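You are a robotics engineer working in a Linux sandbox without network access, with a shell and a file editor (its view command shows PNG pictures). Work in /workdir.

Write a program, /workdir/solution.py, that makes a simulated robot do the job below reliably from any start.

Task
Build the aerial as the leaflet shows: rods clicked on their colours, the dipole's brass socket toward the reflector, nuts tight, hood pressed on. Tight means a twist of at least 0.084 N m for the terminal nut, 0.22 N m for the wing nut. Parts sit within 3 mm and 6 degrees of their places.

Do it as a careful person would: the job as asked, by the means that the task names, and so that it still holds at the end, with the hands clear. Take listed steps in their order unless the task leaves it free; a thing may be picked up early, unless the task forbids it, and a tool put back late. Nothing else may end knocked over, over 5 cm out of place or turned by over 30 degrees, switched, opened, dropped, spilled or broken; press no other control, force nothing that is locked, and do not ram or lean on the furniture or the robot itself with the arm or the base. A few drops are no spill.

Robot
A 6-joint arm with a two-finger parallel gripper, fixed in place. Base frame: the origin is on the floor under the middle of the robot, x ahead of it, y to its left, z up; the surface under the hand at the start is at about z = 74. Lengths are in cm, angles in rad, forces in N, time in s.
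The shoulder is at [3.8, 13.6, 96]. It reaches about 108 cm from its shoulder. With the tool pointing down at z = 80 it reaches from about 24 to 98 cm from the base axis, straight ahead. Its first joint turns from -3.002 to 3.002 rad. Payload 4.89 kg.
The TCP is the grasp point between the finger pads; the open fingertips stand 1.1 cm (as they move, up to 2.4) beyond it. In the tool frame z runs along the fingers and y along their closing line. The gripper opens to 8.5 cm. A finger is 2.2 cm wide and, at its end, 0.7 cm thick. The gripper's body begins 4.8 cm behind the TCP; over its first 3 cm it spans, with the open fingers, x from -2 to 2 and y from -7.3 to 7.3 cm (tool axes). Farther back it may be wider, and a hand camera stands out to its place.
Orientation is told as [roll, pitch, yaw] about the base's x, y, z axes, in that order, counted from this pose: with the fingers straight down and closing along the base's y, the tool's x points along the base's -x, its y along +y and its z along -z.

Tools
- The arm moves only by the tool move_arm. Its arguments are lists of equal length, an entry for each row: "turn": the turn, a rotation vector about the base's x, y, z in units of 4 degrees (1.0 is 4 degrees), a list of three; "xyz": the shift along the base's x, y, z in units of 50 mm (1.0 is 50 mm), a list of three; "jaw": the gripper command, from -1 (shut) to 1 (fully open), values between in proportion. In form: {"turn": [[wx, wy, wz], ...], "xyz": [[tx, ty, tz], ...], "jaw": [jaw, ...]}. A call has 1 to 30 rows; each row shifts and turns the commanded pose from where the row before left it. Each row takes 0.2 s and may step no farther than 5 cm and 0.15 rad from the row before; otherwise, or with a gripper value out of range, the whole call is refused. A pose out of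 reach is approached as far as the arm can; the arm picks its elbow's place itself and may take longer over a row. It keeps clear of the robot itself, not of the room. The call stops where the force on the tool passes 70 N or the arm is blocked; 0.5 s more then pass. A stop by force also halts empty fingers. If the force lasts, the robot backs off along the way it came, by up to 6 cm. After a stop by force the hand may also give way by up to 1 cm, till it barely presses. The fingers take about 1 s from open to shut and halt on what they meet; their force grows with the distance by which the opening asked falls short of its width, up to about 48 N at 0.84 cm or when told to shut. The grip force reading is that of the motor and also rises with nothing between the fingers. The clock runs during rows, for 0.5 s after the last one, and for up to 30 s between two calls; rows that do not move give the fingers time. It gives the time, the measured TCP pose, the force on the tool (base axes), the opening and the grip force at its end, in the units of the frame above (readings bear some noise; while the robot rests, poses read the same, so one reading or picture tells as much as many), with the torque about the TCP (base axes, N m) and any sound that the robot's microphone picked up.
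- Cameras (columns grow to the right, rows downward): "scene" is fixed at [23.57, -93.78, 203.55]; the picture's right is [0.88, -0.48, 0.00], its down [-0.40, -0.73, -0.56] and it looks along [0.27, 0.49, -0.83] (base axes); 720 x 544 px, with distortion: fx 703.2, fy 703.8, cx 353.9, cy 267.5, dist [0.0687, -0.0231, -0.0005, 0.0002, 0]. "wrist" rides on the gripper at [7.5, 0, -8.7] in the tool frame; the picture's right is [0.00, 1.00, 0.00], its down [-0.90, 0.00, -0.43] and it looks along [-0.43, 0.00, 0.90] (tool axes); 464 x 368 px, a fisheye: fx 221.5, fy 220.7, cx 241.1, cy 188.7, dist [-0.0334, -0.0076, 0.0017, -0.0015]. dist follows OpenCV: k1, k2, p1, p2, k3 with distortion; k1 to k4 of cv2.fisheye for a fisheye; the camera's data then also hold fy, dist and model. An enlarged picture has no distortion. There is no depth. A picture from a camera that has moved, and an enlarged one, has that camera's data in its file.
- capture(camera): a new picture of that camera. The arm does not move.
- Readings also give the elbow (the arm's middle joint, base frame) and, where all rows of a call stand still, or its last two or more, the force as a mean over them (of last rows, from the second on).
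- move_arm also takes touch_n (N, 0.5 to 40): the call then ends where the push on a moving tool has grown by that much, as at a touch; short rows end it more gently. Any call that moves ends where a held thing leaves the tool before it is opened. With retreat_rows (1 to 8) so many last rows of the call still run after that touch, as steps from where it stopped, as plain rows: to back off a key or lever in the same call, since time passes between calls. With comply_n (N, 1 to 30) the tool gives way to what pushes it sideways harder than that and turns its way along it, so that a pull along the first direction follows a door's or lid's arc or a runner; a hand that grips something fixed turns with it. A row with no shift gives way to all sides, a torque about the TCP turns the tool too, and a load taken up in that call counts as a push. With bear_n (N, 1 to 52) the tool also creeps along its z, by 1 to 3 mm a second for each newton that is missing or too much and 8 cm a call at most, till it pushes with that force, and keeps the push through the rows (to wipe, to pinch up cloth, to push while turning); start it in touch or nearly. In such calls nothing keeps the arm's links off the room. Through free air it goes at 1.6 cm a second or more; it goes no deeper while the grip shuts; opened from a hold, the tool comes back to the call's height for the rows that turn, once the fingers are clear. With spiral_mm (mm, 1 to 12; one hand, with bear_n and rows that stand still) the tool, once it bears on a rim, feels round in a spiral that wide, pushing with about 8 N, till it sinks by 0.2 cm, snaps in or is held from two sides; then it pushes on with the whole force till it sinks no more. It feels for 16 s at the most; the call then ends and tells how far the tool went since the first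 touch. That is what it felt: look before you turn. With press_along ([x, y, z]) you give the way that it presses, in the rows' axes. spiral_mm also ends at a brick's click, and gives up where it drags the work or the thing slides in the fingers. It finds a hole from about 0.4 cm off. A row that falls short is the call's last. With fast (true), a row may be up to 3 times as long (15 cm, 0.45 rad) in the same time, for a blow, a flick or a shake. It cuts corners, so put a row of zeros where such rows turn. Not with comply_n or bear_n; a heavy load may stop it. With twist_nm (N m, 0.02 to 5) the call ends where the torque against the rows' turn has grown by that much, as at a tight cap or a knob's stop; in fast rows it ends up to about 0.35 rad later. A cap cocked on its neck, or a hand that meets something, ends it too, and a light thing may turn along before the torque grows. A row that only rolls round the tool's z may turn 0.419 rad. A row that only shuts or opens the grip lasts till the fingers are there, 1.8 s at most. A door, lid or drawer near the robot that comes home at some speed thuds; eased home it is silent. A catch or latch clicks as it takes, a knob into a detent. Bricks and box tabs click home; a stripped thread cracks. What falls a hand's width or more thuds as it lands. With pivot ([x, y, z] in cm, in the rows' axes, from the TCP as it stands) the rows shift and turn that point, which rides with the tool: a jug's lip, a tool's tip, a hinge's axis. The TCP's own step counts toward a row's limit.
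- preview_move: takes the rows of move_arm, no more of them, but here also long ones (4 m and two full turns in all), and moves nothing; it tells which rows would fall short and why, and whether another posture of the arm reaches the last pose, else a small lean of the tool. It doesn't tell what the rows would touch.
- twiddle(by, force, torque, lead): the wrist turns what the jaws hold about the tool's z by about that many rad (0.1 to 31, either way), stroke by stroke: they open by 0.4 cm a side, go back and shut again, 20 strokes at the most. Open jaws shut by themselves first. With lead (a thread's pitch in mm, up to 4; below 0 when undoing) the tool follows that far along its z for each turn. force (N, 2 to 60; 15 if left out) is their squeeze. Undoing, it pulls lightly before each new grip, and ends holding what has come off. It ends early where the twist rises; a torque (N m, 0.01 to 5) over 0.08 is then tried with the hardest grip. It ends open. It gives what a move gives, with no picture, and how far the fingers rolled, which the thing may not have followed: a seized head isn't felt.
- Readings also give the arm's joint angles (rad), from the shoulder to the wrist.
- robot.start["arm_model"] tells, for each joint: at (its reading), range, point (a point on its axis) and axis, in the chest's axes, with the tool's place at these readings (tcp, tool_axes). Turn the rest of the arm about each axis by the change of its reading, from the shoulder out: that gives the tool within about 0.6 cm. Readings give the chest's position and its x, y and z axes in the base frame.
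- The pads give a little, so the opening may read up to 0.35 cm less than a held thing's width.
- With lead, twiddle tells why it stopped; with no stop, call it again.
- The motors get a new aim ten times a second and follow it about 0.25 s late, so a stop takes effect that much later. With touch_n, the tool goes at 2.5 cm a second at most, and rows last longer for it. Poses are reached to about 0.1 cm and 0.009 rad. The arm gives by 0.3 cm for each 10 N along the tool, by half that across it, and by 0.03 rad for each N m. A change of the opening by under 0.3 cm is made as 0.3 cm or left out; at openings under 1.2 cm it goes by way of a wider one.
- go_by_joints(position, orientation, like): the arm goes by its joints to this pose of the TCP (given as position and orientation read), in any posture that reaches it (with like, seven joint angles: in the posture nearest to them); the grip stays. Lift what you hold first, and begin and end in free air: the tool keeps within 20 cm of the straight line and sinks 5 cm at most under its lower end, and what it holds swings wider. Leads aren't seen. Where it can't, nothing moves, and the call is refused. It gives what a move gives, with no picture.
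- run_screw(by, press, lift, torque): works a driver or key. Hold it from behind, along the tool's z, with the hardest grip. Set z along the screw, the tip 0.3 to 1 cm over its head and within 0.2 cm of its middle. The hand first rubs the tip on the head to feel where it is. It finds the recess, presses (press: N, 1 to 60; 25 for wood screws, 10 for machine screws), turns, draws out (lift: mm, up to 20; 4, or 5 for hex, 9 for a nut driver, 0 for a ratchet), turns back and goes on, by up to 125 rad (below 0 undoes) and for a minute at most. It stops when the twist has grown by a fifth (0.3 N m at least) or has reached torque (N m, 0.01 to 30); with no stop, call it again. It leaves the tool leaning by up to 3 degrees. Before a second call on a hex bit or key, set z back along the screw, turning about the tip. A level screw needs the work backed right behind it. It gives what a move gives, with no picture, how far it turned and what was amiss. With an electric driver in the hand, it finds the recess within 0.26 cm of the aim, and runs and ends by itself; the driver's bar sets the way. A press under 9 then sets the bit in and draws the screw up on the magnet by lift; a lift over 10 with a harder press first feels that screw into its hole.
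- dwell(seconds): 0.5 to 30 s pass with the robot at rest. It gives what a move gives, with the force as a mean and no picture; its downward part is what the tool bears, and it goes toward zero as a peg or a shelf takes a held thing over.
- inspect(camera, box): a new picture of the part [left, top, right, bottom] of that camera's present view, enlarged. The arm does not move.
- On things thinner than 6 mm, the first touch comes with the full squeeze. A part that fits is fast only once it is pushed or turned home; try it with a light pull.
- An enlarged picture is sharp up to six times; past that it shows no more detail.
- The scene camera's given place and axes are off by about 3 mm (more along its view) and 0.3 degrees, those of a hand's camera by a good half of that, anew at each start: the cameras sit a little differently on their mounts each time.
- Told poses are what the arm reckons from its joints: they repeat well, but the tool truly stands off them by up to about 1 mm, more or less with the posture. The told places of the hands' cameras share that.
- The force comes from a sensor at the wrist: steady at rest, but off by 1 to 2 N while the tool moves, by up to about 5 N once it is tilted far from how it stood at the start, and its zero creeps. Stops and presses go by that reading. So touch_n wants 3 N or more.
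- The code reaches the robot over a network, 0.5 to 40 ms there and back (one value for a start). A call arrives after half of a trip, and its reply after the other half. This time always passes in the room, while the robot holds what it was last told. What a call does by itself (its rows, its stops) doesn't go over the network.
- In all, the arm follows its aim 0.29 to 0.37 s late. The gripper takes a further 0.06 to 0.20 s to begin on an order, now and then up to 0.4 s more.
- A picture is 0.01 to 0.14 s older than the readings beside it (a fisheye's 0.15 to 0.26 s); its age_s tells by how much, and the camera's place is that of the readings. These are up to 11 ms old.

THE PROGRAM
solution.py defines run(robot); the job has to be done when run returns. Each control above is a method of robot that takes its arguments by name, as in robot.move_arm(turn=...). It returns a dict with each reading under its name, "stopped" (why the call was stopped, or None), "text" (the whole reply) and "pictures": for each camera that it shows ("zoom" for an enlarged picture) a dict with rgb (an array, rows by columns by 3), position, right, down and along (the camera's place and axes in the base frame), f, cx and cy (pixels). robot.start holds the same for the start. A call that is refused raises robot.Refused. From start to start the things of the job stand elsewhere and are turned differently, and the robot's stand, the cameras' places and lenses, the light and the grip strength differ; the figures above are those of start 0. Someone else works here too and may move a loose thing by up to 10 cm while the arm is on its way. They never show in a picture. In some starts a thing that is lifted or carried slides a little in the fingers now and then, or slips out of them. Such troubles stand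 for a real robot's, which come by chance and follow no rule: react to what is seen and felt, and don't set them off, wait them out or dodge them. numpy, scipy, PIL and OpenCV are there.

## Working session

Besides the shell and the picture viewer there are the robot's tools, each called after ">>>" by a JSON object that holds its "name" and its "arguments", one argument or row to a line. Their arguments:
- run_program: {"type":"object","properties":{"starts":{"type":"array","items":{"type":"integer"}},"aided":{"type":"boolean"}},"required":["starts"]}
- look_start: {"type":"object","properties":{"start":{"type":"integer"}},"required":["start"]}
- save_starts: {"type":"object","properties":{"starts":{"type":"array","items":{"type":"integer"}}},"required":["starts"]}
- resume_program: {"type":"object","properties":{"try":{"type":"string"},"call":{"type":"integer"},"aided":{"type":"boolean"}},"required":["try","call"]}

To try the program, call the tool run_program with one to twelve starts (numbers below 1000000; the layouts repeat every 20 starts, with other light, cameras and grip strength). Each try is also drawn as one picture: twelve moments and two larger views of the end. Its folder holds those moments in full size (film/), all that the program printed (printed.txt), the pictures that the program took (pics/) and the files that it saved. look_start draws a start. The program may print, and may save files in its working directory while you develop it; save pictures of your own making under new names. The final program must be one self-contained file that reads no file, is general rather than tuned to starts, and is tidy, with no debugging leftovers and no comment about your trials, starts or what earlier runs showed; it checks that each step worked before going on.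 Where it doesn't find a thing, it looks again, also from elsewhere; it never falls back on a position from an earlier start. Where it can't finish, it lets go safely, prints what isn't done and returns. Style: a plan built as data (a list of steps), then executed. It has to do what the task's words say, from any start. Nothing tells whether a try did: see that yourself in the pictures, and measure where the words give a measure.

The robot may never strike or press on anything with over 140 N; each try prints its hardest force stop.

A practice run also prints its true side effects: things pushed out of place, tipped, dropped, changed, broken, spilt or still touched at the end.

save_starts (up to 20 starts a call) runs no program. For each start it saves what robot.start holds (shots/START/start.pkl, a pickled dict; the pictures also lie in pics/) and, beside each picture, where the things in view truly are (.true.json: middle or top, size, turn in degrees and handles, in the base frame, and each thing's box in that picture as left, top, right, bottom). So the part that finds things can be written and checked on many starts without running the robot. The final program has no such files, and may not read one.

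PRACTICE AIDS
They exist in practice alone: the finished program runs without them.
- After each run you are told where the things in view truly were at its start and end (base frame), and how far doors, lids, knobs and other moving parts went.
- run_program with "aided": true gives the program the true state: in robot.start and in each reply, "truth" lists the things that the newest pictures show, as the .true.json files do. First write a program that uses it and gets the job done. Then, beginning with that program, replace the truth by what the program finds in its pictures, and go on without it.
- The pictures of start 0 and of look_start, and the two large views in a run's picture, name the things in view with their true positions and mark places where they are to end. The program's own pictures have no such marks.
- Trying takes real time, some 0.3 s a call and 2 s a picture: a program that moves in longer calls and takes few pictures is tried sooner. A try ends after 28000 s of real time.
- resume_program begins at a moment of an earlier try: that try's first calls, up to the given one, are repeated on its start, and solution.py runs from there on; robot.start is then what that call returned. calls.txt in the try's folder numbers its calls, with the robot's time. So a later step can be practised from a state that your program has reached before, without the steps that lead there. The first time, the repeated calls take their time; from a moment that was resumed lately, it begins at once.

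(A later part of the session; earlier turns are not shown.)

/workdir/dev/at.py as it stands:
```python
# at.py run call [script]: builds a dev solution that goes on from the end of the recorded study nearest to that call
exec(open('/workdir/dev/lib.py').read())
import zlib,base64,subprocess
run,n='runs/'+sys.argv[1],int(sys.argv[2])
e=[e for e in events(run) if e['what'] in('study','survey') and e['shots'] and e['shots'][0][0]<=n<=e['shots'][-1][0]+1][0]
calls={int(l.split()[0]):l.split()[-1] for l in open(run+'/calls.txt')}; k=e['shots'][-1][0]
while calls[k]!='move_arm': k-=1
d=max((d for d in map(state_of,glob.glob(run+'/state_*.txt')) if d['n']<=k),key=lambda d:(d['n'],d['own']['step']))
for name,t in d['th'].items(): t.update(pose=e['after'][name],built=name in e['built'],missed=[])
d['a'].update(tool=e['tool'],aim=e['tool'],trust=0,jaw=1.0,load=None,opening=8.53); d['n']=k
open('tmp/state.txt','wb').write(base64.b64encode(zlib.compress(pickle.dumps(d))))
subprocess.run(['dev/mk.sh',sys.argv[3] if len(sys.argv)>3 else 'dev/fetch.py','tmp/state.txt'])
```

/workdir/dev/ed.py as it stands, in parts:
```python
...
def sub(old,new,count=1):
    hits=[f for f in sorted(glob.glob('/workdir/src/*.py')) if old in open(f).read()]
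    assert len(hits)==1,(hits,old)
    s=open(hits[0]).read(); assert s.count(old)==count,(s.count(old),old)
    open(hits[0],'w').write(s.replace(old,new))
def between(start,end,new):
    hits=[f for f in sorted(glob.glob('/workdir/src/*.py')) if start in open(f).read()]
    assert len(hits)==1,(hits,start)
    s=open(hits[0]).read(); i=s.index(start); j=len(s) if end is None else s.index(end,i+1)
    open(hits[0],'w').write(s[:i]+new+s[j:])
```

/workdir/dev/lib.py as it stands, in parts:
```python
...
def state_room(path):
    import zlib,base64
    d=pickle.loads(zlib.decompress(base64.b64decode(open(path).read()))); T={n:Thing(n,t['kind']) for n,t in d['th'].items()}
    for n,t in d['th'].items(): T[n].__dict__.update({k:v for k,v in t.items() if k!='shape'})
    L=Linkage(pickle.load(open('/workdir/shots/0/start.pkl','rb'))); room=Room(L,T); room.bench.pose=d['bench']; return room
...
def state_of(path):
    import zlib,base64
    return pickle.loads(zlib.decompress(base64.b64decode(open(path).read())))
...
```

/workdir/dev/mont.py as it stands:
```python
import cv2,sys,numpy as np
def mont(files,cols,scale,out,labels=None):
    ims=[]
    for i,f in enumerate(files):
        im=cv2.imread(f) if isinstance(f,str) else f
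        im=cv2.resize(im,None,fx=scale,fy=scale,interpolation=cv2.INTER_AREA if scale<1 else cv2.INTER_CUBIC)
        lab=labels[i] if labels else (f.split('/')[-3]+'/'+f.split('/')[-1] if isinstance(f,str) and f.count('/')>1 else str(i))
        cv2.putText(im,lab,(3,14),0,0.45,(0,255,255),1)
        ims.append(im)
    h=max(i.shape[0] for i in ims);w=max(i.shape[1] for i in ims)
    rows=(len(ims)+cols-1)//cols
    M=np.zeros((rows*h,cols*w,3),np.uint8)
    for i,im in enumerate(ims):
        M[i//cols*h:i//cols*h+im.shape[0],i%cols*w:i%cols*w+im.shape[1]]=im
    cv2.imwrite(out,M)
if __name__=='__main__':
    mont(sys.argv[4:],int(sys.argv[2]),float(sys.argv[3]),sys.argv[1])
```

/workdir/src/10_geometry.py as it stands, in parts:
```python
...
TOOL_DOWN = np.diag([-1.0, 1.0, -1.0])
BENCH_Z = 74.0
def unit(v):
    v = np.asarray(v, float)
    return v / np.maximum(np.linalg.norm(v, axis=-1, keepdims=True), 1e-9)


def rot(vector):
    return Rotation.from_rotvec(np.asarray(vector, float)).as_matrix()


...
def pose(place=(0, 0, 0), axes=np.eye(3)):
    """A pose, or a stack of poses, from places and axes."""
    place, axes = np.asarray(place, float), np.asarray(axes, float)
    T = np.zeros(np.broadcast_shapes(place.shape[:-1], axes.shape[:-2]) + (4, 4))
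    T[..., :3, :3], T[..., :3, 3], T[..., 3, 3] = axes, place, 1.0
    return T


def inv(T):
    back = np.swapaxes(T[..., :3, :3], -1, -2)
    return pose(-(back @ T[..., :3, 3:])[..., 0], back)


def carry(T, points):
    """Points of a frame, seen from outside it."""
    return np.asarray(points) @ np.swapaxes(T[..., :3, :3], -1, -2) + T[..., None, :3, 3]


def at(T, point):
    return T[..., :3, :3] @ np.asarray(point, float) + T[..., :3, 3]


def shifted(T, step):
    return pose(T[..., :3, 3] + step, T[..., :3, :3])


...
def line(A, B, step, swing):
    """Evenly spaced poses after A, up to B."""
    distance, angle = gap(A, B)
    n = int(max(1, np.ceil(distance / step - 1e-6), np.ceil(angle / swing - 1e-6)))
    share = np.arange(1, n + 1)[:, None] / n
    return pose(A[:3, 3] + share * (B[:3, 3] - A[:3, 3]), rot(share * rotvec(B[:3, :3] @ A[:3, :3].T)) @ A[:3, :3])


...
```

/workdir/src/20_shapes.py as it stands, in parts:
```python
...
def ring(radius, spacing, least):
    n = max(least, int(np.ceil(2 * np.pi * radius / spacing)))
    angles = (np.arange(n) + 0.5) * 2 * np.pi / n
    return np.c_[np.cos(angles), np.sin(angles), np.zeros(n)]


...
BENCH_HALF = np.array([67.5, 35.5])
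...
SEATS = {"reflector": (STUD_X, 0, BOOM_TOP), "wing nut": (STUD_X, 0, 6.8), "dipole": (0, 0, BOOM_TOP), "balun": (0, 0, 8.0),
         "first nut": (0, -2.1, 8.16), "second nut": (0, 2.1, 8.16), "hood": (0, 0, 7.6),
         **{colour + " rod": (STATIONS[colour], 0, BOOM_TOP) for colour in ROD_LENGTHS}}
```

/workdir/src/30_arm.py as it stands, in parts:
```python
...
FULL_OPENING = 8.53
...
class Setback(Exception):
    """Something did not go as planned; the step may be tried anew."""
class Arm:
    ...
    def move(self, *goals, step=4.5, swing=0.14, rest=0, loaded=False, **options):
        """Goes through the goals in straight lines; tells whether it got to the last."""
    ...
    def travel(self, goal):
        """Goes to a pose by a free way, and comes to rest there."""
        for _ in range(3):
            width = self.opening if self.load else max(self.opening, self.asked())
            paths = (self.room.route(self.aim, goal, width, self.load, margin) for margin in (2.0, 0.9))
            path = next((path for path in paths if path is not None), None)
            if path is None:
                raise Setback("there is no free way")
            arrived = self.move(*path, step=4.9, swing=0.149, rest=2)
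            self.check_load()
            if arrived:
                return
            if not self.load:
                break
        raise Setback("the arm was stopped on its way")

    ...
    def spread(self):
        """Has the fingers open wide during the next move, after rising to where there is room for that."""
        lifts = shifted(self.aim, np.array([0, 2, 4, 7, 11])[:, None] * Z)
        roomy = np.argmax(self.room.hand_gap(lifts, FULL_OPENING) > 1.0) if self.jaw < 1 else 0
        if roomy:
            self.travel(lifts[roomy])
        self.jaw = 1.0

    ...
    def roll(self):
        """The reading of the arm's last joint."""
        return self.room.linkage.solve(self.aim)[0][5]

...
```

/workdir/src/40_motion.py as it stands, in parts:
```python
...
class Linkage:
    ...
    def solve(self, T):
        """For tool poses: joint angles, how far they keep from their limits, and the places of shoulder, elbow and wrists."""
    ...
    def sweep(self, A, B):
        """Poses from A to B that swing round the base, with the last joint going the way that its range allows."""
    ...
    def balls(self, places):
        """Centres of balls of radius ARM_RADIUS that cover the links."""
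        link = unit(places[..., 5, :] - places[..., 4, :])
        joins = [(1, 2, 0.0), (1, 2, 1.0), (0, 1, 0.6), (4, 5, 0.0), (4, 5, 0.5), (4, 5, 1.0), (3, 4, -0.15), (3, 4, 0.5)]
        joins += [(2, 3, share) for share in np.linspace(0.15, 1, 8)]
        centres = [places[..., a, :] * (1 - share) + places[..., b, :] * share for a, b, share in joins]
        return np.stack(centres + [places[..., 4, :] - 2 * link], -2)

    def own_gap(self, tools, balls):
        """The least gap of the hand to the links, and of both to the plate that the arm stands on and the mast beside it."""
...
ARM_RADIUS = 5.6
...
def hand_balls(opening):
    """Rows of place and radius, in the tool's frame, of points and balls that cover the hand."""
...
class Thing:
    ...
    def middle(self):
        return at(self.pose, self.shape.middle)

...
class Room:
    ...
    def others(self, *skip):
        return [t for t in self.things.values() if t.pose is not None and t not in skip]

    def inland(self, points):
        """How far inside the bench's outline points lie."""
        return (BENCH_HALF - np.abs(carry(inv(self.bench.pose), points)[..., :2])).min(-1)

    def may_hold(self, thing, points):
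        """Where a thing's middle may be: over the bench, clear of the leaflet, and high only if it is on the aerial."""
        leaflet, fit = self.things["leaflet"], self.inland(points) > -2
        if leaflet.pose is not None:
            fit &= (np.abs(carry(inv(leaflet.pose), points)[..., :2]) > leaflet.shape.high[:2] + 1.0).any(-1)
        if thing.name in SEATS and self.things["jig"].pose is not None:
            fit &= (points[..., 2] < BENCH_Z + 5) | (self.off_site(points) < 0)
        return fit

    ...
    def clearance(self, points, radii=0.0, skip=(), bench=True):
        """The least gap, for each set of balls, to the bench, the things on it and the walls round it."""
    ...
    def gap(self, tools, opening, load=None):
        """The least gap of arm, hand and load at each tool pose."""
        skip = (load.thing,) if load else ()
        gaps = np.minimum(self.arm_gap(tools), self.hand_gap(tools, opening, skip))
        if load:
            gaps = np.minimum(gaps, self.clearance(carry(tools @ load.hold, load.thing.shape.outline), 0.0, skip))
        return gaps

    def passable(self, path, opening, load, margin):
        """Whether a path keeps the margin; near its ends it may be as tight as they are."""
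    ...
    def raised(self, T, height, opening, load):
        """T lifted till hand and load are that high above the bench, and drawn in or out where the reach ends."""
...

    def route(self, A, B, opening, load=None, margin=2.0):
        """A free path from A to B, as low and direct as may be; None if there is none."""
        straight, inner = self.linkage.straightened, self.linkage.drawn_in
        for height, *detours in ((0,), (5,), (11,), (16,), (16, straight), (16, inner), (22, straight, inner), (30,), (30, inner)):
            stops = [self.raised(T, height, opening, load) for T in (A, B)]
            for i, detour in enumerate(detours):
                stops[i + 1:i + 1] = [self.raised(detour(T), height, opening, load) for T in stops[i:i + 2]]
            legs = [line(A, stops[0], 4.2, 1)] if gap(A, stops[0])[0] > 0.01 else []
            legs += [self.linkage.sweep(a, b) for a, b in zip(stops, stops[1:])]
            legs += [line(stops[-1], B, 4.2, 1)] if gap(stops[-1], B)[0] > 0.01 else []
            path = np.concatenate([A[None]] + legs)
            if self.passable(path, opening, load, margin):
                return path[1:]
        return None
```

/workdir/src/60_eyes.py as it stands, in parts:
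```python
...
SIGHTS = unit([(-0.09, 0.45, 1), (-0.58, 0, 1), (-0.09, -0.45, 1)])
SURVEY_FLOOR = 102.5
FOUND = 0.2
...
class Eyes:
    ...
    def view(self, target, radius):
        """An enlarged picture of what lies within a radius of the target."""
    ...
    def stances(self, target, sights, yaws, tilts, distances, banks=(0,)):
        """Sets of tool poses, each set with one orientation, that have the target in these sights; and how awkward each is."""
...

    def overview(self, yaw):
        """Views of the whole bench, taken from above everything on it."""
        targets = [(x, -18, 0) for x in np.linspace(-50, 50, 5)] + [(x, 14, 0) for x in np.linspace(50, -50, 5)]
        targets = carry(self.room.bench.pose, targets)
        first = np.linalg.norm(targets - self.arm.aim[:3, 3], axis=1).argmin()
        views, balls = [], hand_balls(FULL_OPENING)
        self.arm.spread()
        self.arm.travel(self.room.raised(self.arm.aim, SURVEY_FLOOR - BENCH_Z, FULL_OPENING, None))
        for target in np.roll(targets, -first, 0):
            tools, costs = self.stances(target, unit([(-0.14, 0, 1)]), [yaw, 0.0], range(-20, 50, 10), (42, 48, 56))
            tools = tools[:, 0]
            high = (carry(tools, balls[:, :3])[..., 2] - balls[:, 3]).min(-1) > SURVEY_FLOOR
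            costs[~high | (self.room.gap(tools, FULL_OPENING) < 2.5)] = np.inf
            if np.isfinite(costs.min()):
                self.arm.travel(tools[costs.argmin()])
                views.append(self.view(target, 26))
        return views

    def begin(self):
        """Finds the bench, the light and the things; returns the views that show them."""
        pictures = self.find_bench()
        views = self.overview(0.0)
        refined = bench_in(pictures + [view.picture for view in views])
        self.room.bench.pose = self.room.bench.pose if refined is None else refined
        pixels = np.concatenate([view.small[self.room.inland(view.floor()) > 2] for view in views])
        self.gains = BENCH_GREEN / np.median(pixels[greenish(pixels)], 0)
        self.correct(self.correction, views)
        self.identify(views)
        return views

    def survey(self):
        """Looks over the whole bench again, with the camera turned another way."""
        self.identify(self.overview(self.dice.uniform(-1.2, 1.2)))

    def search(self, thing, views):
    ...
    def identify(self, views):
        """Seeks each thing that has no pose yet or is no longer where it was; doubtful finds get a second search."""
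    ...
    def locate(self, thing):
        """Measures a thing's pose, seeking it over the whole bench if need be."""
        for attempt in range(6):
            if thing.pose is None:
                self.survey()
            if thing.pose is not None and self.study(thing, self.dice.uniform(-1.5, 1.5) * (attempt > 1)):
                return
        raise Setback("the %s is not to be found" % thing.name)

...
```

```bash
cd /workdir && cat runs/054_start107/printed.txt | head -40; grep -v "^ *[0-9]* *move_arm" runs/054_start107/log.txt | cut -c1-170 | sed -n 1,200p | tail -60; cat dev/harness.py dev/drop.py
```

```text
 159 DROPPING reflector near [52 36 88] lean 0
 160 SETBACK the reflector slipped out of the fingers op [2.83, 1.81, 1.81, 0.92]
lay_on, reflector: the reflector slipped out of the fingers
 218 DROPPING wing nut near [86 -1 82] lean 20
 219 SETBACK the wing nut slipped out of the fingers op [4.68, 3.72, 3.72, 2.75]
screw_on, wing nut: the wing nut slipped out of the fingers
 382 SETBACK the wing nut won't stand up op [0.0, 0.0, 0.0, 0.0]
screw_on, wing nut: the wing nut won't stand up
 606 DROPPING dipole near [64 33 88] lean 0
 607 SETBACK the dipole slipped out of the fingers op [5.21, 4.24, 4.24, 3.36]
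click_on, dipole: the dipole slipped out of the fingers
 640 SETBACK the dipole has moved op [None, 5.21, 5.21, None]
click_on, dipole: the dipole has moved
 677 SETBACK the fingers did not close on the dipole as they should op [5.25, 4.51, 5.25, 5.25]
click_on, dipole: the fingers did not close on the dipole as they should
 699 SETBACK there is no free way op [7.39, 7.39, 8.44, 8.44]
click_on, dipole: there is no free way
 699 SETBACK there is no free way op [7.39, 7.39, 8.44, 8.44]
click_on, dipole: there is no free way
 699 SETBACK there is no free way op [7.39, 7.39, 8.44, 8.44]
click_on, dipole: there is no free way
 699 SETBACK there is no free way op [7.39, 7.39, 8.44, 8.44]
click_on, dipole: there is no free way
 699 SETBACK there is no free way op [7.39, 7.39, 8.44, 8.44]
click_on, dipole: there is no free way
 699 FAILED click_on dipole
 400 study wing nut True [91.8 -5.5 74.6] tilt 119 lift -0.01 
 415 study wing nut False [91.7 -5.5 74.6] tilt 119 lift 0.00 
 424 study wing nut True [91.8 -5.4 74.6] tilt 119 lift 0.00 
 439 study wing nut False [92.0 -5.2 74.7] tilt 127 lift 0.00 
 448 study wing nut True [92.2 -5.2 74.6] tilt 119 lift 0.00 
 463 study wing nut True [94.0 -4.6 74.6] tilt 119 lift -0.00 
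 463 pick wing nut w3.70 lean 0/11 hold [0.81 0.00 1.79] out [0.0 -0.0 3.0] to [62.7 5.7 74.9] tilt 108
 469   gripped 3.72
 471   in_hand wing nut near [0.11 -0.01 0.00][0.0 -0.0 -0.0] 0.43 far [0.04 -0.02 0.11][0.0 -0.6 -0.0] 0.43 
 485 study wing nut True [63.7 5.5 74.6] tilt 120 lift 0.00 
 485 pick wing nut w3.70 lean 50/41 hold [-0.43 -0.00 2.25] out [-0.0 0.0 3.0] to [65.2 3.3 74.3] tilt 28
 491   gripped 3.72
 493   in_hand wing nut near [0.01 0.04 0.00][-0.0 0.0 0.0] 0.59 far [0.04 0.04 -0.05][0.0 0.1 0.0] 0.61 
 507 study wing nut True [65.0 3.3 74.8] tilt 0 lift 0.00 
 507 pick wing nut w3.70 lean 0/0 hold [-0.00 -0.00 2.10] out [0.0 -0.0 3.0] to [44.8 41.9 80.8] tilt 0
 513   gripped 3.67
 515   in_hand wing nut near [-0.06 0.11 -0.00][-0.0 -0.0 0.0] 0.53 far [-0.10 0.11 0.06][-0.0 0.0 0.0] 0.59 
 518   brought wing nut [-0.03 -0.02 0.63]
 529   stroke wing nut [-0.02 0.02 -0.03] [-0.1 -0.3 0.0] 0 [0.00 0.00 0.00]
 534   stroke wing nut [0.01 -0.01 -0.01] [-0.4 -0.2 0.2] 0 [0.00 0.00 0.00]
 539   stroke wing nut [0.00 -0.01 0.04] [-0.2 0.1 0.1] 0 [0.00 0.00 0.00]
 544   stroke wing nut [-0.01 0.00 0.04] [-0.1 0.0 -0.3] 0 [0.00 0.00 0.00]
 549   stroke wing nut [0.00 -0.01 0.02] [-0.8 -0.3 -0.1] 0 [0.00 0.00 0.00]
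 554   stroke wing nut [-0.02 0.00 0.01] [-0.4 -0.3 0.2] 0 [0.00 0.00 0.00]
 559   stroke wing nut [0.00 0.00 0.00] [-0.2 -0.4 0.2] 0 [0.00 0.00 0.00]
 564   stroke wing nut [0.00 0.00 -0.00] [-0.9 -0.3 -0.2] 0 [0.00 0.00 0.00]
 569   stroke wing nut [0.00 0.00 -0.01] [-0.3 -0.7 0.3] 0 [0.00 0.00 0.00]
 574   stroke wing nut [-0.01 0.02 -0.03] [-0.5 -0.4 -0.2] 0 [0.00 0.00 0.00]
 579   stroke wing nut [-0.01 0.00 0.01] [-0.1 -0.1 0.2] 0 [0.00 0.00 0.00]
 589   stroke wing nut [-0.01 0.07 -0.00] [-0.3 -0.2 -0.1] 5 [0.00 0.01 0.09 0.33 0.38 0.57]
 590 === done True screw_on wing nut t 797.4 cpu 85
 590 === done True make_room dipole t 797.4 cpu 85
 600 study dipole True [94.7 14.7 76.1] tilt 0 lift 0.00 
 600 pick dipole w4.20 lean 0/0 hold [-2.58 0.50 1.29] out [-0.0 0.0 3.0] to [50.3 36.3 80.0] tilt 0
 606   gripped 4.24
 606 DROPPING dipole near [64 33 88] lean 0
 607 SETBACK the dipole slipped out of the fingers op [5.21, 4.24, 4.24, 3.36]
 628 identify missing []
 637 study dipole True [65.8 34.5 76.1] tilt 0 lift -0.00 
 637 pick dipole w4.20 lean 0/0 hold [2.58 0.50 1.29] out [0.0 0.0 3.0] to [50.3 36.3 80.0] tilt 0
 640   still_there dipole False
 640 SETBACK the dipole has moved op [None, 5.21, 5.21, None]
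 649 study dipole True [66.6 35.2 76.1] tilt 179 lift -0.00 
 649 pick dipole w7.40 lean 49/40 hold [0.47 0.00 1.43] out [0.0 0.0 3.0] to [40.7 79.2 77.1] tilt 89
 655   gripped 7.39
 657   in_hand dipole near [-0.07 -0.04 -0.00][-0.0 0.1 -0.0] 0.13 far [-0.44 0.07 -0.29][-0.0 -2.4 0.0] 0.24 
 670 study dipole True [38.5 79.8 76.5] tilt 13 lift 0.00 
 670 pick dipole w4.20 lean 13/0 hold [2.58 0.50 1.29] out [0.0 0.0 3.0] to [50.3 36.3 80.0] tilt 0
 677 SETBACK the fingers did not close on the dipole as they should op [5.25, 4.51, 5.25, 5.25]
 686 study dipole True [38.3 79.7 76.4] tilt 147 lift 0.17 
 686 pick dipole w7.40 lean 7/50 hold [1.02 0.00 0.90] out [0.0 -0.0 3.0] to [38.6 77.1 76.1] tilt 89
 692   gripped 7.39
 694   in_hand dipole near [0.07 0.00 0.00][0.0 0.2 -0.0] 0.41 far [-0.09 0.01 0.28][0.0 -0.6 -0.0] 0.55 
 699 SETBACK there is no free way op [7.39, 7.39, 8.44, 8.44]
 699 SETBACK there is no free way op [7.39, 7.39, 8.44, 8.44]
 699 SETBACK there is no free way op [7.39, 7.39, 8.44, 8.44]
 699 SETBACK there is no free way op [7.39, 7.39, 8.44, 8.44]
 699 SETBACK there is no free way op [7.39, 7.39, 8.44, 8.44]
 699 === done False click_on dipole t 952.3 cpu 105
 699 FAILED click_on dipole


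# ======================= development harness (not part of the solution)
import pickle,base64,zlib,time,traceback
def f2(x,n=2): return '['+' '.join('%.*f'%(n,v) for v in np.ravel(x))+']'
def lean(T): return np.degrees(np.arccos(np.clip(-T[2,2],-1,1)))
def tilt_of(T): return np.degrees(np.arccos(np.clip(T[2,2],-1,1)))
LOG=open('log.txt','w')
def log(*a): print('%4d'%ROBOT.n,*a,file=LOG,flush=True)
def say(*a): log(*a); print('%4d'%ROBOT.n,*a)
class Spy:
    def __init__(s,robot,n=0): s.r=robot; s.n=n; s.start=robot.start; s.Refused=robot.Refused; s.truth=[]; s.ops=s.op=[]
    def __getattr__(s,name):
        f=getattr(s.r,name)
        def call(**k):
            r=f(**k); s.n+=1; s.ops=(s.ops+[r.get('opening')])[-4:]; s.op=s.ops; s.truth=r.get('truth') or s.truth
            o={a:b for a,b in k.items() if a not in('turn','xyz','jaw','camera','box')}
            t=r.get('text',''); extra=[l for l in t.split('\n') if any(w in l.lower() for w in('heard','sound','click','thud','crack','stopp','rolled','sank','sink','spiral','first touch','reach'))]
            if name!='inspect' and (o and o!={'touch_n':5} and 'twist_nm' not in o and name!='dwell' or r.get('stopped') or extra) and 'position' in r:
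                log('   ',name,o,len(k.get('jaw',[])),'p',f2(r['position']),'F',f2(r['wrist_force'],1),'M',f2(r['moment']),'op',r['opening'],(r.get('stopped') or '').split(';')[0].replace('the force on the tool changed by as much as was asked','touch'),' | '.join(e for e in extra if not e.startswith('stopped'))[:400])
            return r
        return call
def trace(cls,name,show):
    f=getattr(cls,name)
    def g(s,*a,**k):
        pre=show(s,*a) if show else None
        r=f(s,*a,**k)
        if pre: pre(r)
        return r
    setattr(cls,name,g)
def rel(A,B,axes=np.eye(3),c=(0,0,0)): return f2((at(A,c)-at(B,c))@axes)+f2(np.degrees(rotvec(A[:3,:3]@B[:3,:3].T))@axes,1)
NAMES={'reflector bar':'reflector','balun board':'balun','wing nut':'wing nut','folded dipole':'dipole','terminal nut':'nut','weather hood':'hood'}
def vs(t,T):
    c=[x for x in ROBOT.truth if 'size' in x and (NAMES.get(x['name'])==t.kind or x['name']=='director rod' and t.kind.endswith('rod') and abs(x['size'][1]-ROD_LENGTHS[t.kind[:-4]])<.1)]
    if not c or T is None: return ''
    m=at(T,t.shape.middle); x=min(c,key=lambda x:np.linalg.norm(m-x['centre'])); return 'ERR %s tilt %d/%d'%(f2(m-x['centre']),round(tilt_of(T)),x['tilt'])
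trace(Eyes,'study',lambda s,t,*a:lambda r:log('study',t.name,r,*(() if t.pose is None else (f2(t.middle(),1),'tilt %d lift %.2f'%(tilt_of(t.pose),lowest(t.shape,t.pose)),vs(t,t.pose)))))
trace(Eyes,'identify',lambda s,*a:lambda r:log('identify missing',[n for n,t in s.room.things.items() if t.pose is None]))
FITS=[]
_fit=fit_edges
def fit_edges(*a):
    r=_fit(*a); FITS[:]=FITS[-2:]+[r]; Eyes.last=(*FITS[0],*max(FITS[-2:],key=lambda f:f[1])); return r
trace(Eyes,'in_hand',lambda s,t,H:lambda r:log('  in_hand',t.name,'near',rel(s.last[0],s.arm.tool@H,s.arm.tool[:3,:3],t.shape.middle),'%.2f'%s.last[1],'far',rel(s.last[2],s.arm.tool@H,s.arm.tool[:3,:3],t.shape.middle),'%.2f'%s.last[3],vs(t,s.arm.tool@r)))
trace(Hands,'pick',lambda s,t,m:(log('pick',t.name,'w%.2f lean %d/%d'%(m.width,lean(m.way_in[1]),lean(m.target@inv(m.hold))),'hold',f2(at(m.hold,t.shape.middle)),'out',f2((m.way_out[-1]-m.way_in[1])[:3,3],1),'to',f2(m.target[:3,3],1),'tilt %d'%tilt_of(m.target)),lambda r:log('  gripped',s.arm.gripped))[1])
trace(Builder,'stroke',lambda s,n,c,b:lambda r:log('  stroke',n.name,f2(s.arm.tool[:3,3]-c),f2(s.arm.force,1),len(r)-3,f2(r[-6:])))
trace(Builder,'bring',lambda s,p:lambda r:log('  brought',p.name,f2(s.offset(r))))
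trace(Eyes,'still_there',lambda s,p:lambda r:r or log('  still_there',p.name,r))
EVENTS,SHOTS=[],[]
trace(Eyes,'view',lambda s,*a:lambda r:SHOTS.append((ROBOT.n,r.tool,r.opening)))
def record(name):
    def show(s,*a):
        e=dict(what=name,name=a[0].name if a and isinstance(a[0],Thing) else None,arg=a[1:],poses={n:t.pose for n,t in s.room.things.items()},built=[n for n,t in s.room.things.items() if t.built]); k=len(SHOTS)
        def post(r):
            e.update(shots=SHOTS[k:],result=r,after={n:t.pose for n,t in s.room.things.items()},truth=ROBOT.truth,C=s.correction,gains=s.gains,bench=s.room.bench.pose,tool=s.arm.tool); EVENTS.append(e)
            with open('events.pkl','ab') as f: pickle.dump(e,f)
        return post
    trace(Eyes,name,show)
for _n in ('study','in_hand','still_there','survey'): record(_n)
_init=Setback.__init__
Setback.__init__=lambda s,*a:(say('SETBACK',*a,'op',ROBOT.op),_init(s,*a))[1]
def save(B,name):
    keep=B.arm.robot; B.arm.robot=B.eyes.robot=None
    th={n:dict(t.__dict__,shape=None) for n,t in B.things.items()}; a=dict(B.arm.__dict__,room=None,load=B.arm.load and (B.arm.load.thing.name,B.arm.load.hold),reply={k:v for k,v in B.arm.reply.items() if k!='pictures'})
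    e=dict(B.eyes.__dict__,arm=None,room=None); e['lens']=dict(e['lens'],rgb=np.zeros(e['lens']['rgb'].shape,np.uint8))
    open('state_%s.txt'%name.replace(' ','_'),'wb').write(base64.b64encode(zlib.compress(pickle.dumps(dict(th=th,a=a,e=e,link=B.room.linkage.__dict__,bench=B.room.bench.pose,n=ROBOT.n,own={k:v for k,v in B.__dict__.items() if k not in('things','room','arm','eyes','planner','hands')})))))
    B.arm.robot=B.eyes.robot=keep
def restore(robot,blob):
    d=pickle.loads(zlib.decompress(base64.b64decode(blob))); B=Builder.__new__(Builder); robot.n=d['n']; B.__dict__.update(d['own'])
    B.things={n:Thing(n,t['kind']) for n,t in d['th'].items()}
    for n,t in d['th'].items(): B.things[n].__dict__.update({k:v for k,v in t.items() if k!='shape'})
    L=Linkage.__new__(Linkage); L.__dict__.update(d['link']); B.room=Room(L,B.things); B.room.bench.pose=d['bench']
    B.arm=Arm.__new__(Arm); B.arm.heard=''; B.arm.__dict__.update(d['a'],robot=robot,room=B.room); l=B.arm.load; B.arm.load=l and Load(B.things[l[0]],l[1])
    B.eyes=Eyes.__new__(Eyes); B.eyes.__dict__.update(d['e'],robot=robot,arm=B.arm,room=B.room)
    B.planner=Planner(B.room); B.hands=Hands(B.arm,B.eyes,B.planner); return B
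def run(robot):
    global ROBOT
    ROBOT=Spy(robot); B=restore(ROBOT,STATE) if STATE else Builder(ROBOT)
    script(B)
def retry(B,f,*a):
    for k in range(4):
        try: B.hands.free(); return f(*a)
        except Setback: pass
    raise RuntimeError('gave up')
def height(B,seat): return (B.arm.tool@B.arm.load.hold-seat)[:3,3]
def snap(B,p,r=3): B.eyes.view(p,r)
DICE=np.random.default_rng(); DROPPED=[]
_rows=Arm.rows
def rows(s,poses):
    r=_rows(s,poses); n=len(poses)
    if s.load and getattr(s,'travelling',False) and n>9 and s.load.thing.name not in DROPPED and DICE.random()<(.3 if 'rod' in s.load.thing.name else .7):
        i=DICE.integers(0,n-7); DROPPED.append(s.load.thing.name); say('DROPPING',s.load.thing.name,'near',f2(poses[i+2][:3,3],0),'lean %d'%lean(poses[i+2]))
        for j in range(i,i+4): r['jaw'][j]=min(s.jaw+.6,1)
        s.late=True
    return r
Arm.rows=rows
_travel=Arm.travel
def travel(s,g):
    s.travelling=True
    try: return _travel(s,g)
    finally: s.travelling=False
Arm.travel=travel
def script(B):
    t0=time.process_time()
    for i,(action,name) in enumerate(PLAN_OF_WORK):
        if i<getattr(B,'step',0): continue
        ok=attempt(ROBOT,B,action,name); B.step=i+1; save(B,'%02d'%i); log('=== done',ok,action.__name__,name,'t',B.arm.reply.get('t'),'cpu %d'%(time.process_time()-t0))
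        if not ok: say('FAILED',action.__name__,name); return
    say('BUILT')
```

```bash
cd /workdir && cat > dev/t66.py <<'EOF'
exec(open('/workdir/dev/lib.py').read())
np.set_printoptions(precision=2,suppress=True,linewidth=200)
f='runs/054_start107/state_05.txt'; d=state_of(f); room=state_room(f); room.linkage.__dict__.update(d['link']); a=d['a']; T=a['aim']
L=shifted(T,np.array([0,.5,1,2,4,7,11,16,22,30])[:,None]*Z)
q,slack,places=room.linkage.solve(L); balls=room.linkage.balls(places)
print('slack',slack,'\nown',room.linkage.own_gap(L,balls),'\nroom',room.clearance(balls,ARM_RADIUS),'\nq',q[0])
B=pose((45,60,100),rot(1.0*Z)@TOOL_DOWN)
straight, inner = room.linkage.straightened, room.linkage.drawn_in
for height, *detours in ((0,), (5,), (11,), (16,), (16, straight), (16, inner), (22, straight, inner), (30,), (30, inner)):
    stops = [room.raised(t, height, 8.5, None) for t in (T, B)]
    for i, detour in enumerate(detours):
        stops[i + 1:i + 1] = [room.raised(detour(t), height, 8.5, None) for t in stops[i:i + 2]]
    legs = [line(T, stops[0], 4.2, 1)] if gap(T, stops[0])[0] > 0.01 else []
    legs += [room.linkage.sweep(a, b) for a, b in zip(stops, stops[1:])]
    path=np.concatenate([T[None]]+legs); print(height,len(detours),(stops[0]-T)[:3,3],room.gap(path,8.5),room.passable(path,8.5,None,.9))
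m=[]
for f in sorted(glob.glob('runs/0[345]*/state_00.txt')):
    room=state_room(f); m.append(min([(BENCH_HALF[1]-at(inv(room.bench.pose),t.middle())[1]).round(1) for t in room.others() if t.name in SEATS],default=99))
print(sorted(m)[:12])
EOF
timeout 200 python3 dev/t66.py; cat dev/lib.py
```

```text
slack [ 0.4   0.39  0.39  0.38  0.36  0.32  0.22 -0.03 -0.03 -0.03] 
own [17.04 17.04 17.04 17.04 17.04 17.04 17.04 17.04 17.04 17.04] 
room [0.57 0.54 0.52 0.51 0.55 0.84 2.41 3.   3.   3.  ] 
q [0.78 1.32 0.43 1.21 0.85 0.83]
0 0 [-4.66 -9.97  0.  ] [ 0.57 -0.44  0.46  1.07  2.75  3.    3.    3.    3.    3.    3.    3.    3.    3.    3.    3.  ] False
5 0 [-4.66 -9.97  1.68] [ 0.57 -0.34  0.88  2.15  3.    3.    3.    3.    3.    3.    3.    3.    3.    3.    3.    3.  ] False
11 0 [-2.96 -6.34  7.68] [0.57 0.03 1.14 3.   3.   3.   3.   3.   3.   3.   3.   3.   3.   3.   3.   3.  ] False
16 0 [-0.85 -1.81 12.68] [0.57 0.37 0.7  1.67 3.   3.   3.   3.   3.   3.   3.   3.   3.   3.   3.   3.   3.  ] False
16 1 [-0.85 -1.81 12.68] [ 0.57  0.37  0.7   1.67  3.    3.    2.53  0.83 -0.79  0.78  2.56  3.    3.    3.    3.    3.    3.    3.    3.    3.    3.    3.  ] False
16 1 [-0.85 -1.81 12.68] [0.57 0.37 0.7  1.67 3.   3.   3.   3.   3.   3.   3.   3.   3.   3.   3.   3.   3.   3.   3.   3.   3.   3.   3.   3.   3.   3.   3.   3.   3.   3.   3.   3.   3.  ] False
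22 2 [-0.85 -1.81 18.68] [ 0.57  0.43  0.91  2.56  3.    3.    0.03 -0.79 -0.79 -0.79 -0.79  2.52  3.    3.    3.    3.    3.    3.    3.    3.    3.    3.    3.    3.    3.    3.    3.    3.    3.    3.    3.    3.    3.
  3.    3.    3.    3.  ] False
30 0 [-2.96 -6.34 26.68] [0.57 0.33 1.11 3.   3.   3.   3.   3.   3.   3.   3.   3.   3.   3.   3.   3.   3.   3.   3.   3.  ] False
30 1 [-2.96 -6.34 26.68] [0.57 0.33 1.11 3.   3.   3.   3.   3.   3.   3.   3.   3.   3.   3.   3.   3.   3.   3.   3.   3.   3.   3.   3.   3.   3.   3.   3.   3.   3.   3.   3.   3.   3.   3.   3.  ] False
[np.float64(21.2), np.float64(22.3), np.float64(22.3), np.float64(25.3), np.float64(27.3), np.float64(27.7), np.float64(28.0), np.float64(29.1), np.float64(29.1), np.float64(29.2), np.float64(29.2), np.float64(29.7)]
import os; os.environ["OMP_NUM_THREADS"]=os.environ["OPENBLAS_NUM_THREADS"]="1"
import glob,pickle,json,time,sys,os
sys.path.insert(0,'/workdir/dev')
exec(''.join(open(f).read()+'\n\n' for f in sorted(glob.glob('/workdir/src/*.py'))))
from mont import mont
import meas
def loadset(run):
    d=pickle.load(open(run+'/meta.pkl','rb')); F=sorted(glob.glob(run+'/pics/*zoom.png'),key=lambda f:int(os.path.basename(f).split('_')[0]))
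    d['views']=[View(meas.load(f),m['tool'],m['opening']) for f,m in zip(F,d['meta'])]
    for v,m in zip(d['views'],d['meta']): v.tag=m['tag']
    px=np.concatenate([v.small.reshape(-1,3)[::7] for v in d['views'] if v.tag=='survey' or v.tag[0]=='wide']).astype(float)
    L=np.log(px+4); a=L[:,1]-L[:,0]; b=L[:,1]-L[:,2]; m=(a>.22)&(b>-.02)&(a+2*b>.4)&(a<.7)
    d['gains']=BENCH_GREEN/np.median(px[m],0)
    for v in d['views']: v.adjust(pose(),d['gains'])
    return d
def draw(v,things,scale=1,known=()):
    im=cv2.resize(v.rgb[...,::-1].copy(),None,fx=scale,fy=scale,interpolation=cv2.INTER_CUBIC)
    im=(255*(im/255.)**.75).astype(np.uint8)
    for t in things:
        if t.pose is None: continue
        dep=v.expect([k for k in list(things)+list(known) if k is not t and k.pose is not None])[0].ravel()
        P,n,w=contour(t.shape,t.pose,v,dep)
        for p,ww in zip(v.project(P)[0],w): cv2.circle(im,tuple(int(x) for x in (p+.5)*scale-.5+.5),1 if scale>1 else 0,(255,0,255) if ww>.3 else (255,255,0),-1)
    return im
NAMES={'reflector bar':'reflector','balun board':'balun','wing nut':'wing nut','folded dipole':'dipole','terminal nut':'nut','weather hood':'hood','narrow board':'board','short batten':'short batten','long batten':'long batten','leaflet':'leaflet'}
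def kind_of(t):
    if t['name']=='director rod': return {round(l,1):c+' rod' for c,l in ROD_LENGTHS.items()}[t['size'][1]]
    return NAMES.get(t['name'])
def tilt_of(T): return np.degrees(np.arccos(np.clip(T[2,2],-1,1)))
ORDER=['jig','leaflet','board','long batten','short batten','dipole']+[c+' rod' for c in ROD_LENGTHS]+['reflector','hood','balun','nut','nut','wing nut']
def surveyed(run,quiet=True):
    d=loadset(run); V=[v for v in d['views'] if v.tag=='survey']; n=int(run.split('start')[1])%20
    B=Thing('bench'); B.pose=bench_in([pickle.load(open(f'/workdir/shots/{n}/start.pkl','rb'))['pictures']['scene']]+[v.picture for v in V])
    dice=np.random.default_rng(0); known=[B]
    allowed=lambda P:(BENCH_HALF-np.abs(carry(inv(B.pose),P)[...,:2])).min(-1)>0
    for k in ORDER:
        t0=time.time(); th=Thing(k); S=Search(th,V,known,dice); T=S.run(allowed)
        if T is None: print(k,'none'); continue
        th.pose=T; q=S.quality(T); known.append(th)
        tr=sorted([t for t in d['truth'] if kind_of(t)==k],key=lambda t:np.linalg.norm(t['centre']-th.middle())); th.truth=tr[0] if tr else None
        bad=tr and (np.linalg.norm(th.middle()-tr[0]['centre'])>.7+(k=='leaflet') or abs(tilt_of(T)-tr[0]['tilt'])>15)
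        if bad or not quiet: print('%-13s q %.2f seen %.1f tilt %3.0f lift %.1f t %.1f'%(k,*q,tilt_of(T),lowest(th.shape,T),time.time()-t0),(th.middle()-tr[0]['centre']).round(1) if tr else th.middle().round(1),tr[0]['tilt'] if tr else '')
    d['known']=known; return d
def fitted(run):
    d=loadset(run); f=pickle.load(open(run+'/fit.pkl','rb')); d['known']=[]; d['C']=f['C']
    for k,T,tr in f['known']:
        th=Thing(k); th.pose=T; th.truth=tr; d['known'].append(th)
    for v in d['views']: v.adjust(f['C'],d['gains'])
    return d
def asmeas(v): return dict(position=v.eye,right=v.camera[:3,0],down=v.camera[:3,1],along=v.camera[:3,2],f=v.f,cx=v.centre[0],cy=v.centre[1],bgr=v.rgb[...,::-1].copy())
def closeups(d,name,which='tight',k=0):
    i=[i for i,t in enumerate(d['parts']) if kind_of(t)==name][k]
    return [v for v in d['views'] if v.tag==(which,i)],d['parts'][i]
def load2(run):
    d=pickle.load(open(run+'/meta2.pkl','rb')); F=sorted(glob.glob(run+'/pics/*zoom.png'),key=lambda f:int(os.path.basename(f).split('_')[0]))
    d['views']=[View(meas.load(f),m['tool'],m['opening']) for f,m in zip(F,d['meta'])]
    for v,m in zip(d['views'],d['meta']): v.tag=m['tag']; v.adjust(d['C'],d['gains'])
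    d['B']=Thing('bench'); d['B'].pose=d['bench']; d['things']={}
    for n,T in d['poses'].items():
        th=Thing(n,'nut' if n.startswith('nut') else n); th.pose=T; d['things'][n]=th
    return d
def truth_of(d,th,T=None):
    T=th.pose if T is None else T
    tr=[t for t in d['truth'] if kind_of(t)==th.kind]
    if not tr or T is None: return None
    return min(tr,key=lambda t:np.linalg.norm(t['centre']-at(T,th.shape.middle)))
def offline_eyes(d):
    room=Room(None,{n:Thing(n,'nut' if n.startswith('nut') else n) for n in d['poses']}); room.bench.pose=d['bench']
    E=Eyes.__new__(Eyes); E.room=room; E.dice=np.random.default_rng(1); E.gains=d['gains']; E.correction=d['C']; return E
def offline_room(run):
    d=pickle.load(open(run+'/meta2.pkl','rb')); G=pickle.load(open(run+'/gt.pkl','rb'))
    st=pickle.load(open('/workdir/shots/%d/start.pkl'%(int(run.split('start')[1])%20),'rb'))
    N={'nut 1':'first nut','nut 2':'second nut'}
    room=Room(Linkage(st),{N.get(n,n):Thing(N.get(n,n),'nut' if n in N else n) for n in G}); room.bench.pose=d['bench']
    for n,T in G.items(): room.things[N.get(n,n)].pose=T
    return room
def lean(T): return np.degrees(np.arccos(-T[2,2].clip(-1,1)))
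def state_room(path):
    import zlib,base64
    d=pickle.loads(zlib.decompress(base64.b64decode(open(path).read()))); T={n:Thing(n,t['kind']) for n,t in d['th'].items()}
    for n,t in d['th'].items(): T[n].__dict__.update({k:v for k,v in t.items() if k!='shape'})
    L=Linkage(pickle.load(open('/workdir/shots/0/start.pkl','rb'))); room=Room(L,T); room.bench.pose=d['bench']; return room
def zooms(run):
    F=sorted(glob.glob(run+'/pics/*zoom.png'),key=lambda f:int(f.split('/')[-1].split('_')[0]))
    return dict(zip([int(l.split()[0]) for l in open(run+'/calls.txt') if l.split()[-1]=='inspect'][-len(F):],F))
def state_of(path):
    import zlib,base64
    return pickle.loads(zlib.decompress(base64.b64decode(open(path).read())))
def replay(run,state):
    """offline Eyes of a saved state, and a function that gives the views of a range of calls"""
    d=state_of(run+'/state_%s.txt'%state if '/' not in state else state); room=state_room(run+'/state_%s.txt'%state if '/' not in state else state)
    E=Eyes.__new__(Eyes); E.__dict__.update(d['e'],room=room); D=zooms(run)
    def views(a,b=None,opening=8.53):
        out=[]
        for n in D:
            if a<=n<=(b or a):
                p=meas.load(D[n]); v=View(p,camera_of(p)@inv(E.mount),opening); v.adjust(E.correction,E.gains); v.n=n; out.append(v)
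        return out
    return E,room.things,views
def show(ims,cols=3,out='/workdir/tmp/m1.png'):
    while len(ims)%cols: ims=ims+[0*ims[0]]
    cv2.imwrite(out,np.vstack([np.hstack(ims[i:i+cols]) for i in range(0,len(ims),cols)]))
def events(run):
    out=[]
    with open(run+'/events.pkl','rb') as f:
        while True:
            try: out.append(pickle.load(f))
            except EOFError: break
    D=zooms(run)
    for e in out: e['files']=[D.get(n) for n,_,_ in e['shots']]; e['n']=e['shots'][0][0] if e['shots'] else -1; e['run']=run
    return out
LINK=Linkage(pickle.load(open('/workdir/shots/0/start.pkl','rb')))
def stage(e,when='poses'):
    """offline eyes, things and views of a recorded event"""
    TH={n:Thing(n,'nut' if n in('first nut','second nut') else n) for n in e[when]}
    for n,t in TH.items(): t.pose=e[when][n]; t.built=n in e['built']
    room=Room(LINK,TH); room.bench.pose=e['bench']
    E=Eyes.__new__(Eyes); E.room=room; E.dice=np.random.default_rng(1); E.gains=e['gains']; E.correction=e['C']; V=[]
    for f,(n,tool,op) in zip(e['files'],e['shots']):
        v=View(meas.load(f),tool,op); v.adjust(e['C'],e['gains']); v.n=n; V.append(v)
    return E,TH,V
def true_of(e,t,T):
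    c=[x for x in e['truth'] if 'size' in x and kind_of(x)==t.kind]
    return min(c,key=lambda x:np.linalg.norm(at(T,t.shape.middle)-x['centre'])) if c else None
```

```bash
cd /workdir && cat dev/ed.py; cat > tmp/e1.py <<'EOF'
exec(open('/workdir/dev/ed.py').read())
sub('src/30_arm.py','''            if path is None:
                raise Setback("there is no free way")''','''            if path is None:
                self.move(self.room.roomier(self.aim, width, self.load), step=1.5, touch_n=10)
                raise Setback("there is no free way")''')
sub('src/40_motion.py','''    def route(self, A, B,''','''    def roomier(self, T, opening, load):
        """The pose with most room that a short, straight and rising step from T leads to."""
        ends = shifted(T, np.array([length * unit(Z + d) for length in (0, 5, 11) for d in (0 * Z, *0.6 * ring(1, 9, 6))]))
        gaps = [self.gap(line(T, end, 1.0, 1), opening, load) for end in ends]
        return ends[np.argmax([4 * min(way.min(), gaps[0][0]) + way[-1] for way in gaps])]

    def route(self, A, B,''')
sub('src/40_motion.py','''        """Where a thing's middle may be: over the bench, clear of the leaflet, and high only if it is on the aerial."""
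        leaflet, fit = self.things["leaflet"], self.inland(points) > -2
''','''        """Where a thing's middle may be: over the bench, clear of wall and leaflet, and high only if it is on the aerial."""
        leaflet, fit = self.things["leaflet"], self.inland(points) > -2
        fit &= carry(inv(self.bench.pose), points)[..., 1] < BENCH_HALF[1] - 4
''')
between('src/60_eyes.py','    def overview(self, yaw):','    def begin(self):','''    def look(self, target, radius, tools, costs, floor):
        """A list with the view from the cheapest tool pose that has room and keeps the hand above a floor; empty if none does."""
        balls = hand_balls(FULL_OPENING)
        high = (carry(tools, balls[:, :3])[..., 2] - balls[:, 3]).min(-1) > floor
        costs = np.where(high & (self.room.gap(tools, FULL_OPENING) > 2.5), costs, np.inf)
        if not np.isfinite(costs.min()):
            return []
        self.arm.travel(tools[costs.argmin()])
        return [self.view(target, radius)]

    def overview(self, yaw):
        """Views of the whole bench, taken from above everything on it."""
        targets = [(x, -18, 0) for x in np.linspace(-50, 50, 5)] + [(x, 14, 0) for x in np.linspace(50, -50, 5)]
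        targets, views = carry(self.room.bench.pose, targets), []
        first = np.linalg.norm(targets - self.arm.aim[:3, 3], axis=1).argmin()
        self.arm.spread()
        self.arm.travel(self.room.raised(self.arm.aim, SURVEY_FLOOR - BENCH_Z, FULL_OPENING, None))
        for target in np.roll(targets, -first, 0):
            tools, costs = self.stances(target, AHEAD, [yaw, 0.0], range(-20, 50, 10), (42, 48, 56))
            views += self.look(target, 26, tools[:, 0], costs, SURVEY_FLOOR)
        return views

    def site_views(self):
        """Close views of the jig from either side, which show what lies on it or under the boom."""
        views = []
        self.arm.spread()
        for x, side in ((-5, 1), (10, 1), (25, 1), (25, -1), (10, -1), (-5, -1)):
            target, eye = carry(self.room.things["jig"].pose, [(x, 0, 2), (x, 16 * side, 28)])
            tools, costs = self.stances(target, AHEAD, np.radians([0, 60, -60, 120, -120]), range(-30, 50, 10), (31,), (0, 25, -25))
            costs += np.linalg.norm(at(tools[:, 0], self.mount[:3, 3]) - eye, axis=1) / 5
            views += self.look(target, 9, tools[:, 0], costs, BENCH_Z + 15)
        return views

''')
sub('src/60_eyes.py','SURVEY_FLOOR = 102.5','AHEAD = unit([(-0.14, 0, 1)])\nSURVEY_FLOOR = 102.5')
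sub('src/60_eyes.py','''    def survey(self):
        """Looks over the whole bench again, with the camera turned another way."""
        self.identify(self.overview(self.dice.uniform(-1.2, 1.2)))
''','''    def survey(self, of_site):
        """Looks over the aerial's site, or over the whole bench with the camera turned another way."""
        self.identify(self.site_views() if of_site else self.overview(self.dice.uniform(-1.2, 1.2)))
''')
sub('src/60_eyes.py','''        """Measures a thing's pose, seeking it over the whole bench if need be."""
        for attempt in range(6):
            if thing.pose is None:
                self.survey()
''','''        """Measures a thing's pose, seeking it by turns over the whole bench and round the jig if need be."""
        turns = itertools.cycle((False, True))
        for attempt in range(6):
            if thing.pose is None:
                self.survey(next(turns))
''')
EOF
python3 tmp/e1.py && timeout 100 python3 dev/at.py 054_start110 209; cat src/10_geometry.py | sed -n 1,96p; grep -v "^ *[0-9]* *move_arm" runs/054_start110/log.txt | cut -c1-170 | sed -n 1,200p | tail -50
```

```text
import glob
def sub(old,new,count=1):
    hits=[f for f in sorted(glob.glob('/workdir/src/*.py')) if old in open(f).read()]
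    assert len(hits)==1,(hits,old)
    s=open(hits[0]).read(); assert s.count(old)==count,(s.count(old),old)
    open(hits[0],'w').write(s.replace(old,new))
def between(start,end,new):
    hits=[f for f in sorted(glob.glob('/workdir/src/*.py')) if start in open(f).read()]
    assert len(hits)==1,(hits,start)
    s=open(hits[0]).read(); i=s.index(start); j=len(s) if end is None else s.index(end,i+1)
    open(hits[0],'w').write(s[:i]+new+s[j:])
"""Builds the aerial of the leaflet from parts that lie scattered on the bench.

Lengths are in cm, angles in rad, forces in N. A pose is a 4 x 4 matrix in the robot's base frame.
"""
import bisect
import copy
import functools
import itertools
from collections import namedtuple

import cv2
import numpy as np
from scipy.ndimage import gaussian_filter, maximum_filter1d
from scipy.spatial import ConvexHull
from scipy.spatial.distance import cdist
from scipy.spatial.transform import Rotation

# ---------------------------------------------------------------- geometry

X, Y, Z = np.eye(3)
TOOL_DOWN = np.diag([-1.0, 1.0, -1.0])
BENCH_Z = 74.0


def unit(v):
    v = np.asarray(v, float)
    return v / np.maximum(np.linalg.norm(v, axis=-1, keepdims=True), 1e-9)


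def rot(vector):
    return Rotation.from_rotvec(np.asarray(vector, float)).as_matrix()


def rotvec(matrix):
    return Rotation.from_matrix(matrix).as_rotvec()


def pose(place=(0, 0, 0), axes=np.eye(3)):
    """A pose, or a stack of poses, from places and axes."""
    place, axes = np.asarray(place, float), np.asarray(axes, float)
    T = np.zeros(np.broadcast_shapes(place.shape[:-1], axes.shape[:-2]) + (4, 4))
    T[..., :3, :3], T[..., :3, 3], T[..., 3, 3] = axes, place, 1.0
    return T


def inv(T):
    back = np.swapaxes(T[..., :3, :3], -1, -2)
    return pose(-(back @ T[..., :3, 3:])[..., 0], back)


def carry(T, points):
    """Points of a frame, seen from outside it."""
    return np.asarray(points) @ np.swapaxes(T[..., :3, :3], -1, -2) + T[..., None, :3, 3]


def at(T, point):
    return T[..., :3, :3] @ np.asarray(point, float) + T[..., :3, 3]


def shifted(T, step):
    return pose(T[..., :3, 3] + step, T[..., :3, :3])


def turned(T, vector, centre):
    R = rot(vector)
    return pose((R @ (T[..., :3, 3] - centre)[..., None])[..., 0] + centre, R @ T[..., :3, :3])


def swing_onto(a, b):
    """The smallest turn that takes direction a to direction b, as a rotation vector."""
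    normal = np.cross(a, b)
    return unit(normal) * np.arctan2(np.linalg.norm(normal, axis=-1), np.sum(a * b, -1))[..., None]


def gap(A, B):
    """Distance and angle between two poses."""
    return np.linalg.norm(A[:3, 3] - B[:3, 3]), np.linalg.norm(rotvec(B[:3, :3] @ A[:3, :3].T))


def stride(A, B):
    """About how far the hand moves between poses, its turn included."""
    return np.linalg.norm((A - B)[..., :3, :] * [12, 12, 12, 1], axis=(-2, -1))


def line(A, B, step, swing):
    """Evenly spaced poses after A, up to B."""
    distance, angle = gap(A, B)
    n = int(max(1, np.ceil(distance / step - 1e-6), np.ceil(angle / swing - 1e-6)))
    share = np.arange(1, n + 1)[:, None] / n
    return pose(A[:3, 3] + share * (B[:3, 3] - A[:3, 3]), rot(share * rotvec(B[:3, :3] @ A[:3, :3].T)) @ A[:3, :3])


def wrap(angle):
    return (angle + np.pi) % (2 * np.pi) - np.pi


 539 study wing nut None
 560 identify missing []
 560 study wing nut None
 581 identify missing []
 581 study wing nut None
 602 identify missing []
 611 study wing nut False [99.8 8.9 75.0] tilt 61 lift 0.00 
 611 SETBACK the wing nut is not to be found op [None, 8.47, None, None]
 620 study wing nut None
 641 identify missing ['wing nut']
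 662 identify missing []
 671 study wing nut None
 692 identify missing ['wing nut']
 713 identify missing []
 722 study wing nut None
 743 identify missing []
 743 study wing nut None
 743 SETBACK the wing nut is not to be found op [8.47, None, 8.47, None]
 770 identify missing ['wing nut']
 791 identify missing []
 791 study wing nut None
 812 identify missing []
 821 study wing nut None
 842 identify missing ['wing nut']
 863 identify missing ['wing nut']
 884 identify missing []
 884 study wing nut None
 884 SETBACK the wing nut is not to be found op [8.52, None, 8.52, None]
 911 identify missing []
 920 study wing nut False [99.3 11.7 74.9] tilt 69 lift 0.00 
 929 study wing nut None
 950 identify missing ['wing nut']
 971 identify missing []
 971 study wing nut None
 992 identify missing []
 992 study wing nut None
1013 identify missing ['wing nut']
1013 SETBACK the wing nut is not to be found op [8.52, None, 8.52, None]
1040 identify missing []
1040 study wing nut None
1061 identify missing ['wing nut']
1082 identify missing []
1082 study wing nut None
1103 identify missing ['wing nut']
1124 identify missing []
1124 study wing nut None
1145 identify missing ['wing nut']
1145 SETBACK the wing nut is not to be found op [8.52, None, 8.52, None]
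1145 === done False screw_on wing nut t 1512.1 cpu 137
1145 FAILED screw_on wing nutTraceback (most recent call last):
  File "/workdir/tmp/e1.py", line 2, in <module>
    sub('src/30_arm.py','''            if path is None:
    ~~~^^^^^^^^^^^^^^^^^^^^^^^^^^^^^^^^^^^^^^^^^^^^^^^^
                    raise Setback("there is no free way")''','''            if path is None:
                    ^^^^^^^^^^^^^^^^^^^^^^^^^^^^^^^^^^^^^^^^^^^^^^^^^^^^^^^^^^^^^^^^^^^^^^^^
                    self.move(self.room.roomier(self.aim, width, self.load), step=1.5, touch_n=10)
                    ^^^^^^^^^^^^^^^^^^^^^^^^^^^^^^^^^^^^^^^^^^^^^^^^^^^^^^^^^^^^^^^^^^^^^^^^^^^^^^
                    raise Setback("there is no free way")''')
                    ^^^^^^^^^^^^^^^^^^^^^^^^^^^^^^^^^^^^^^^^^
  File "<string>", line 4, in sub
AssertionError: ([], 'src/30_arm.py')
```

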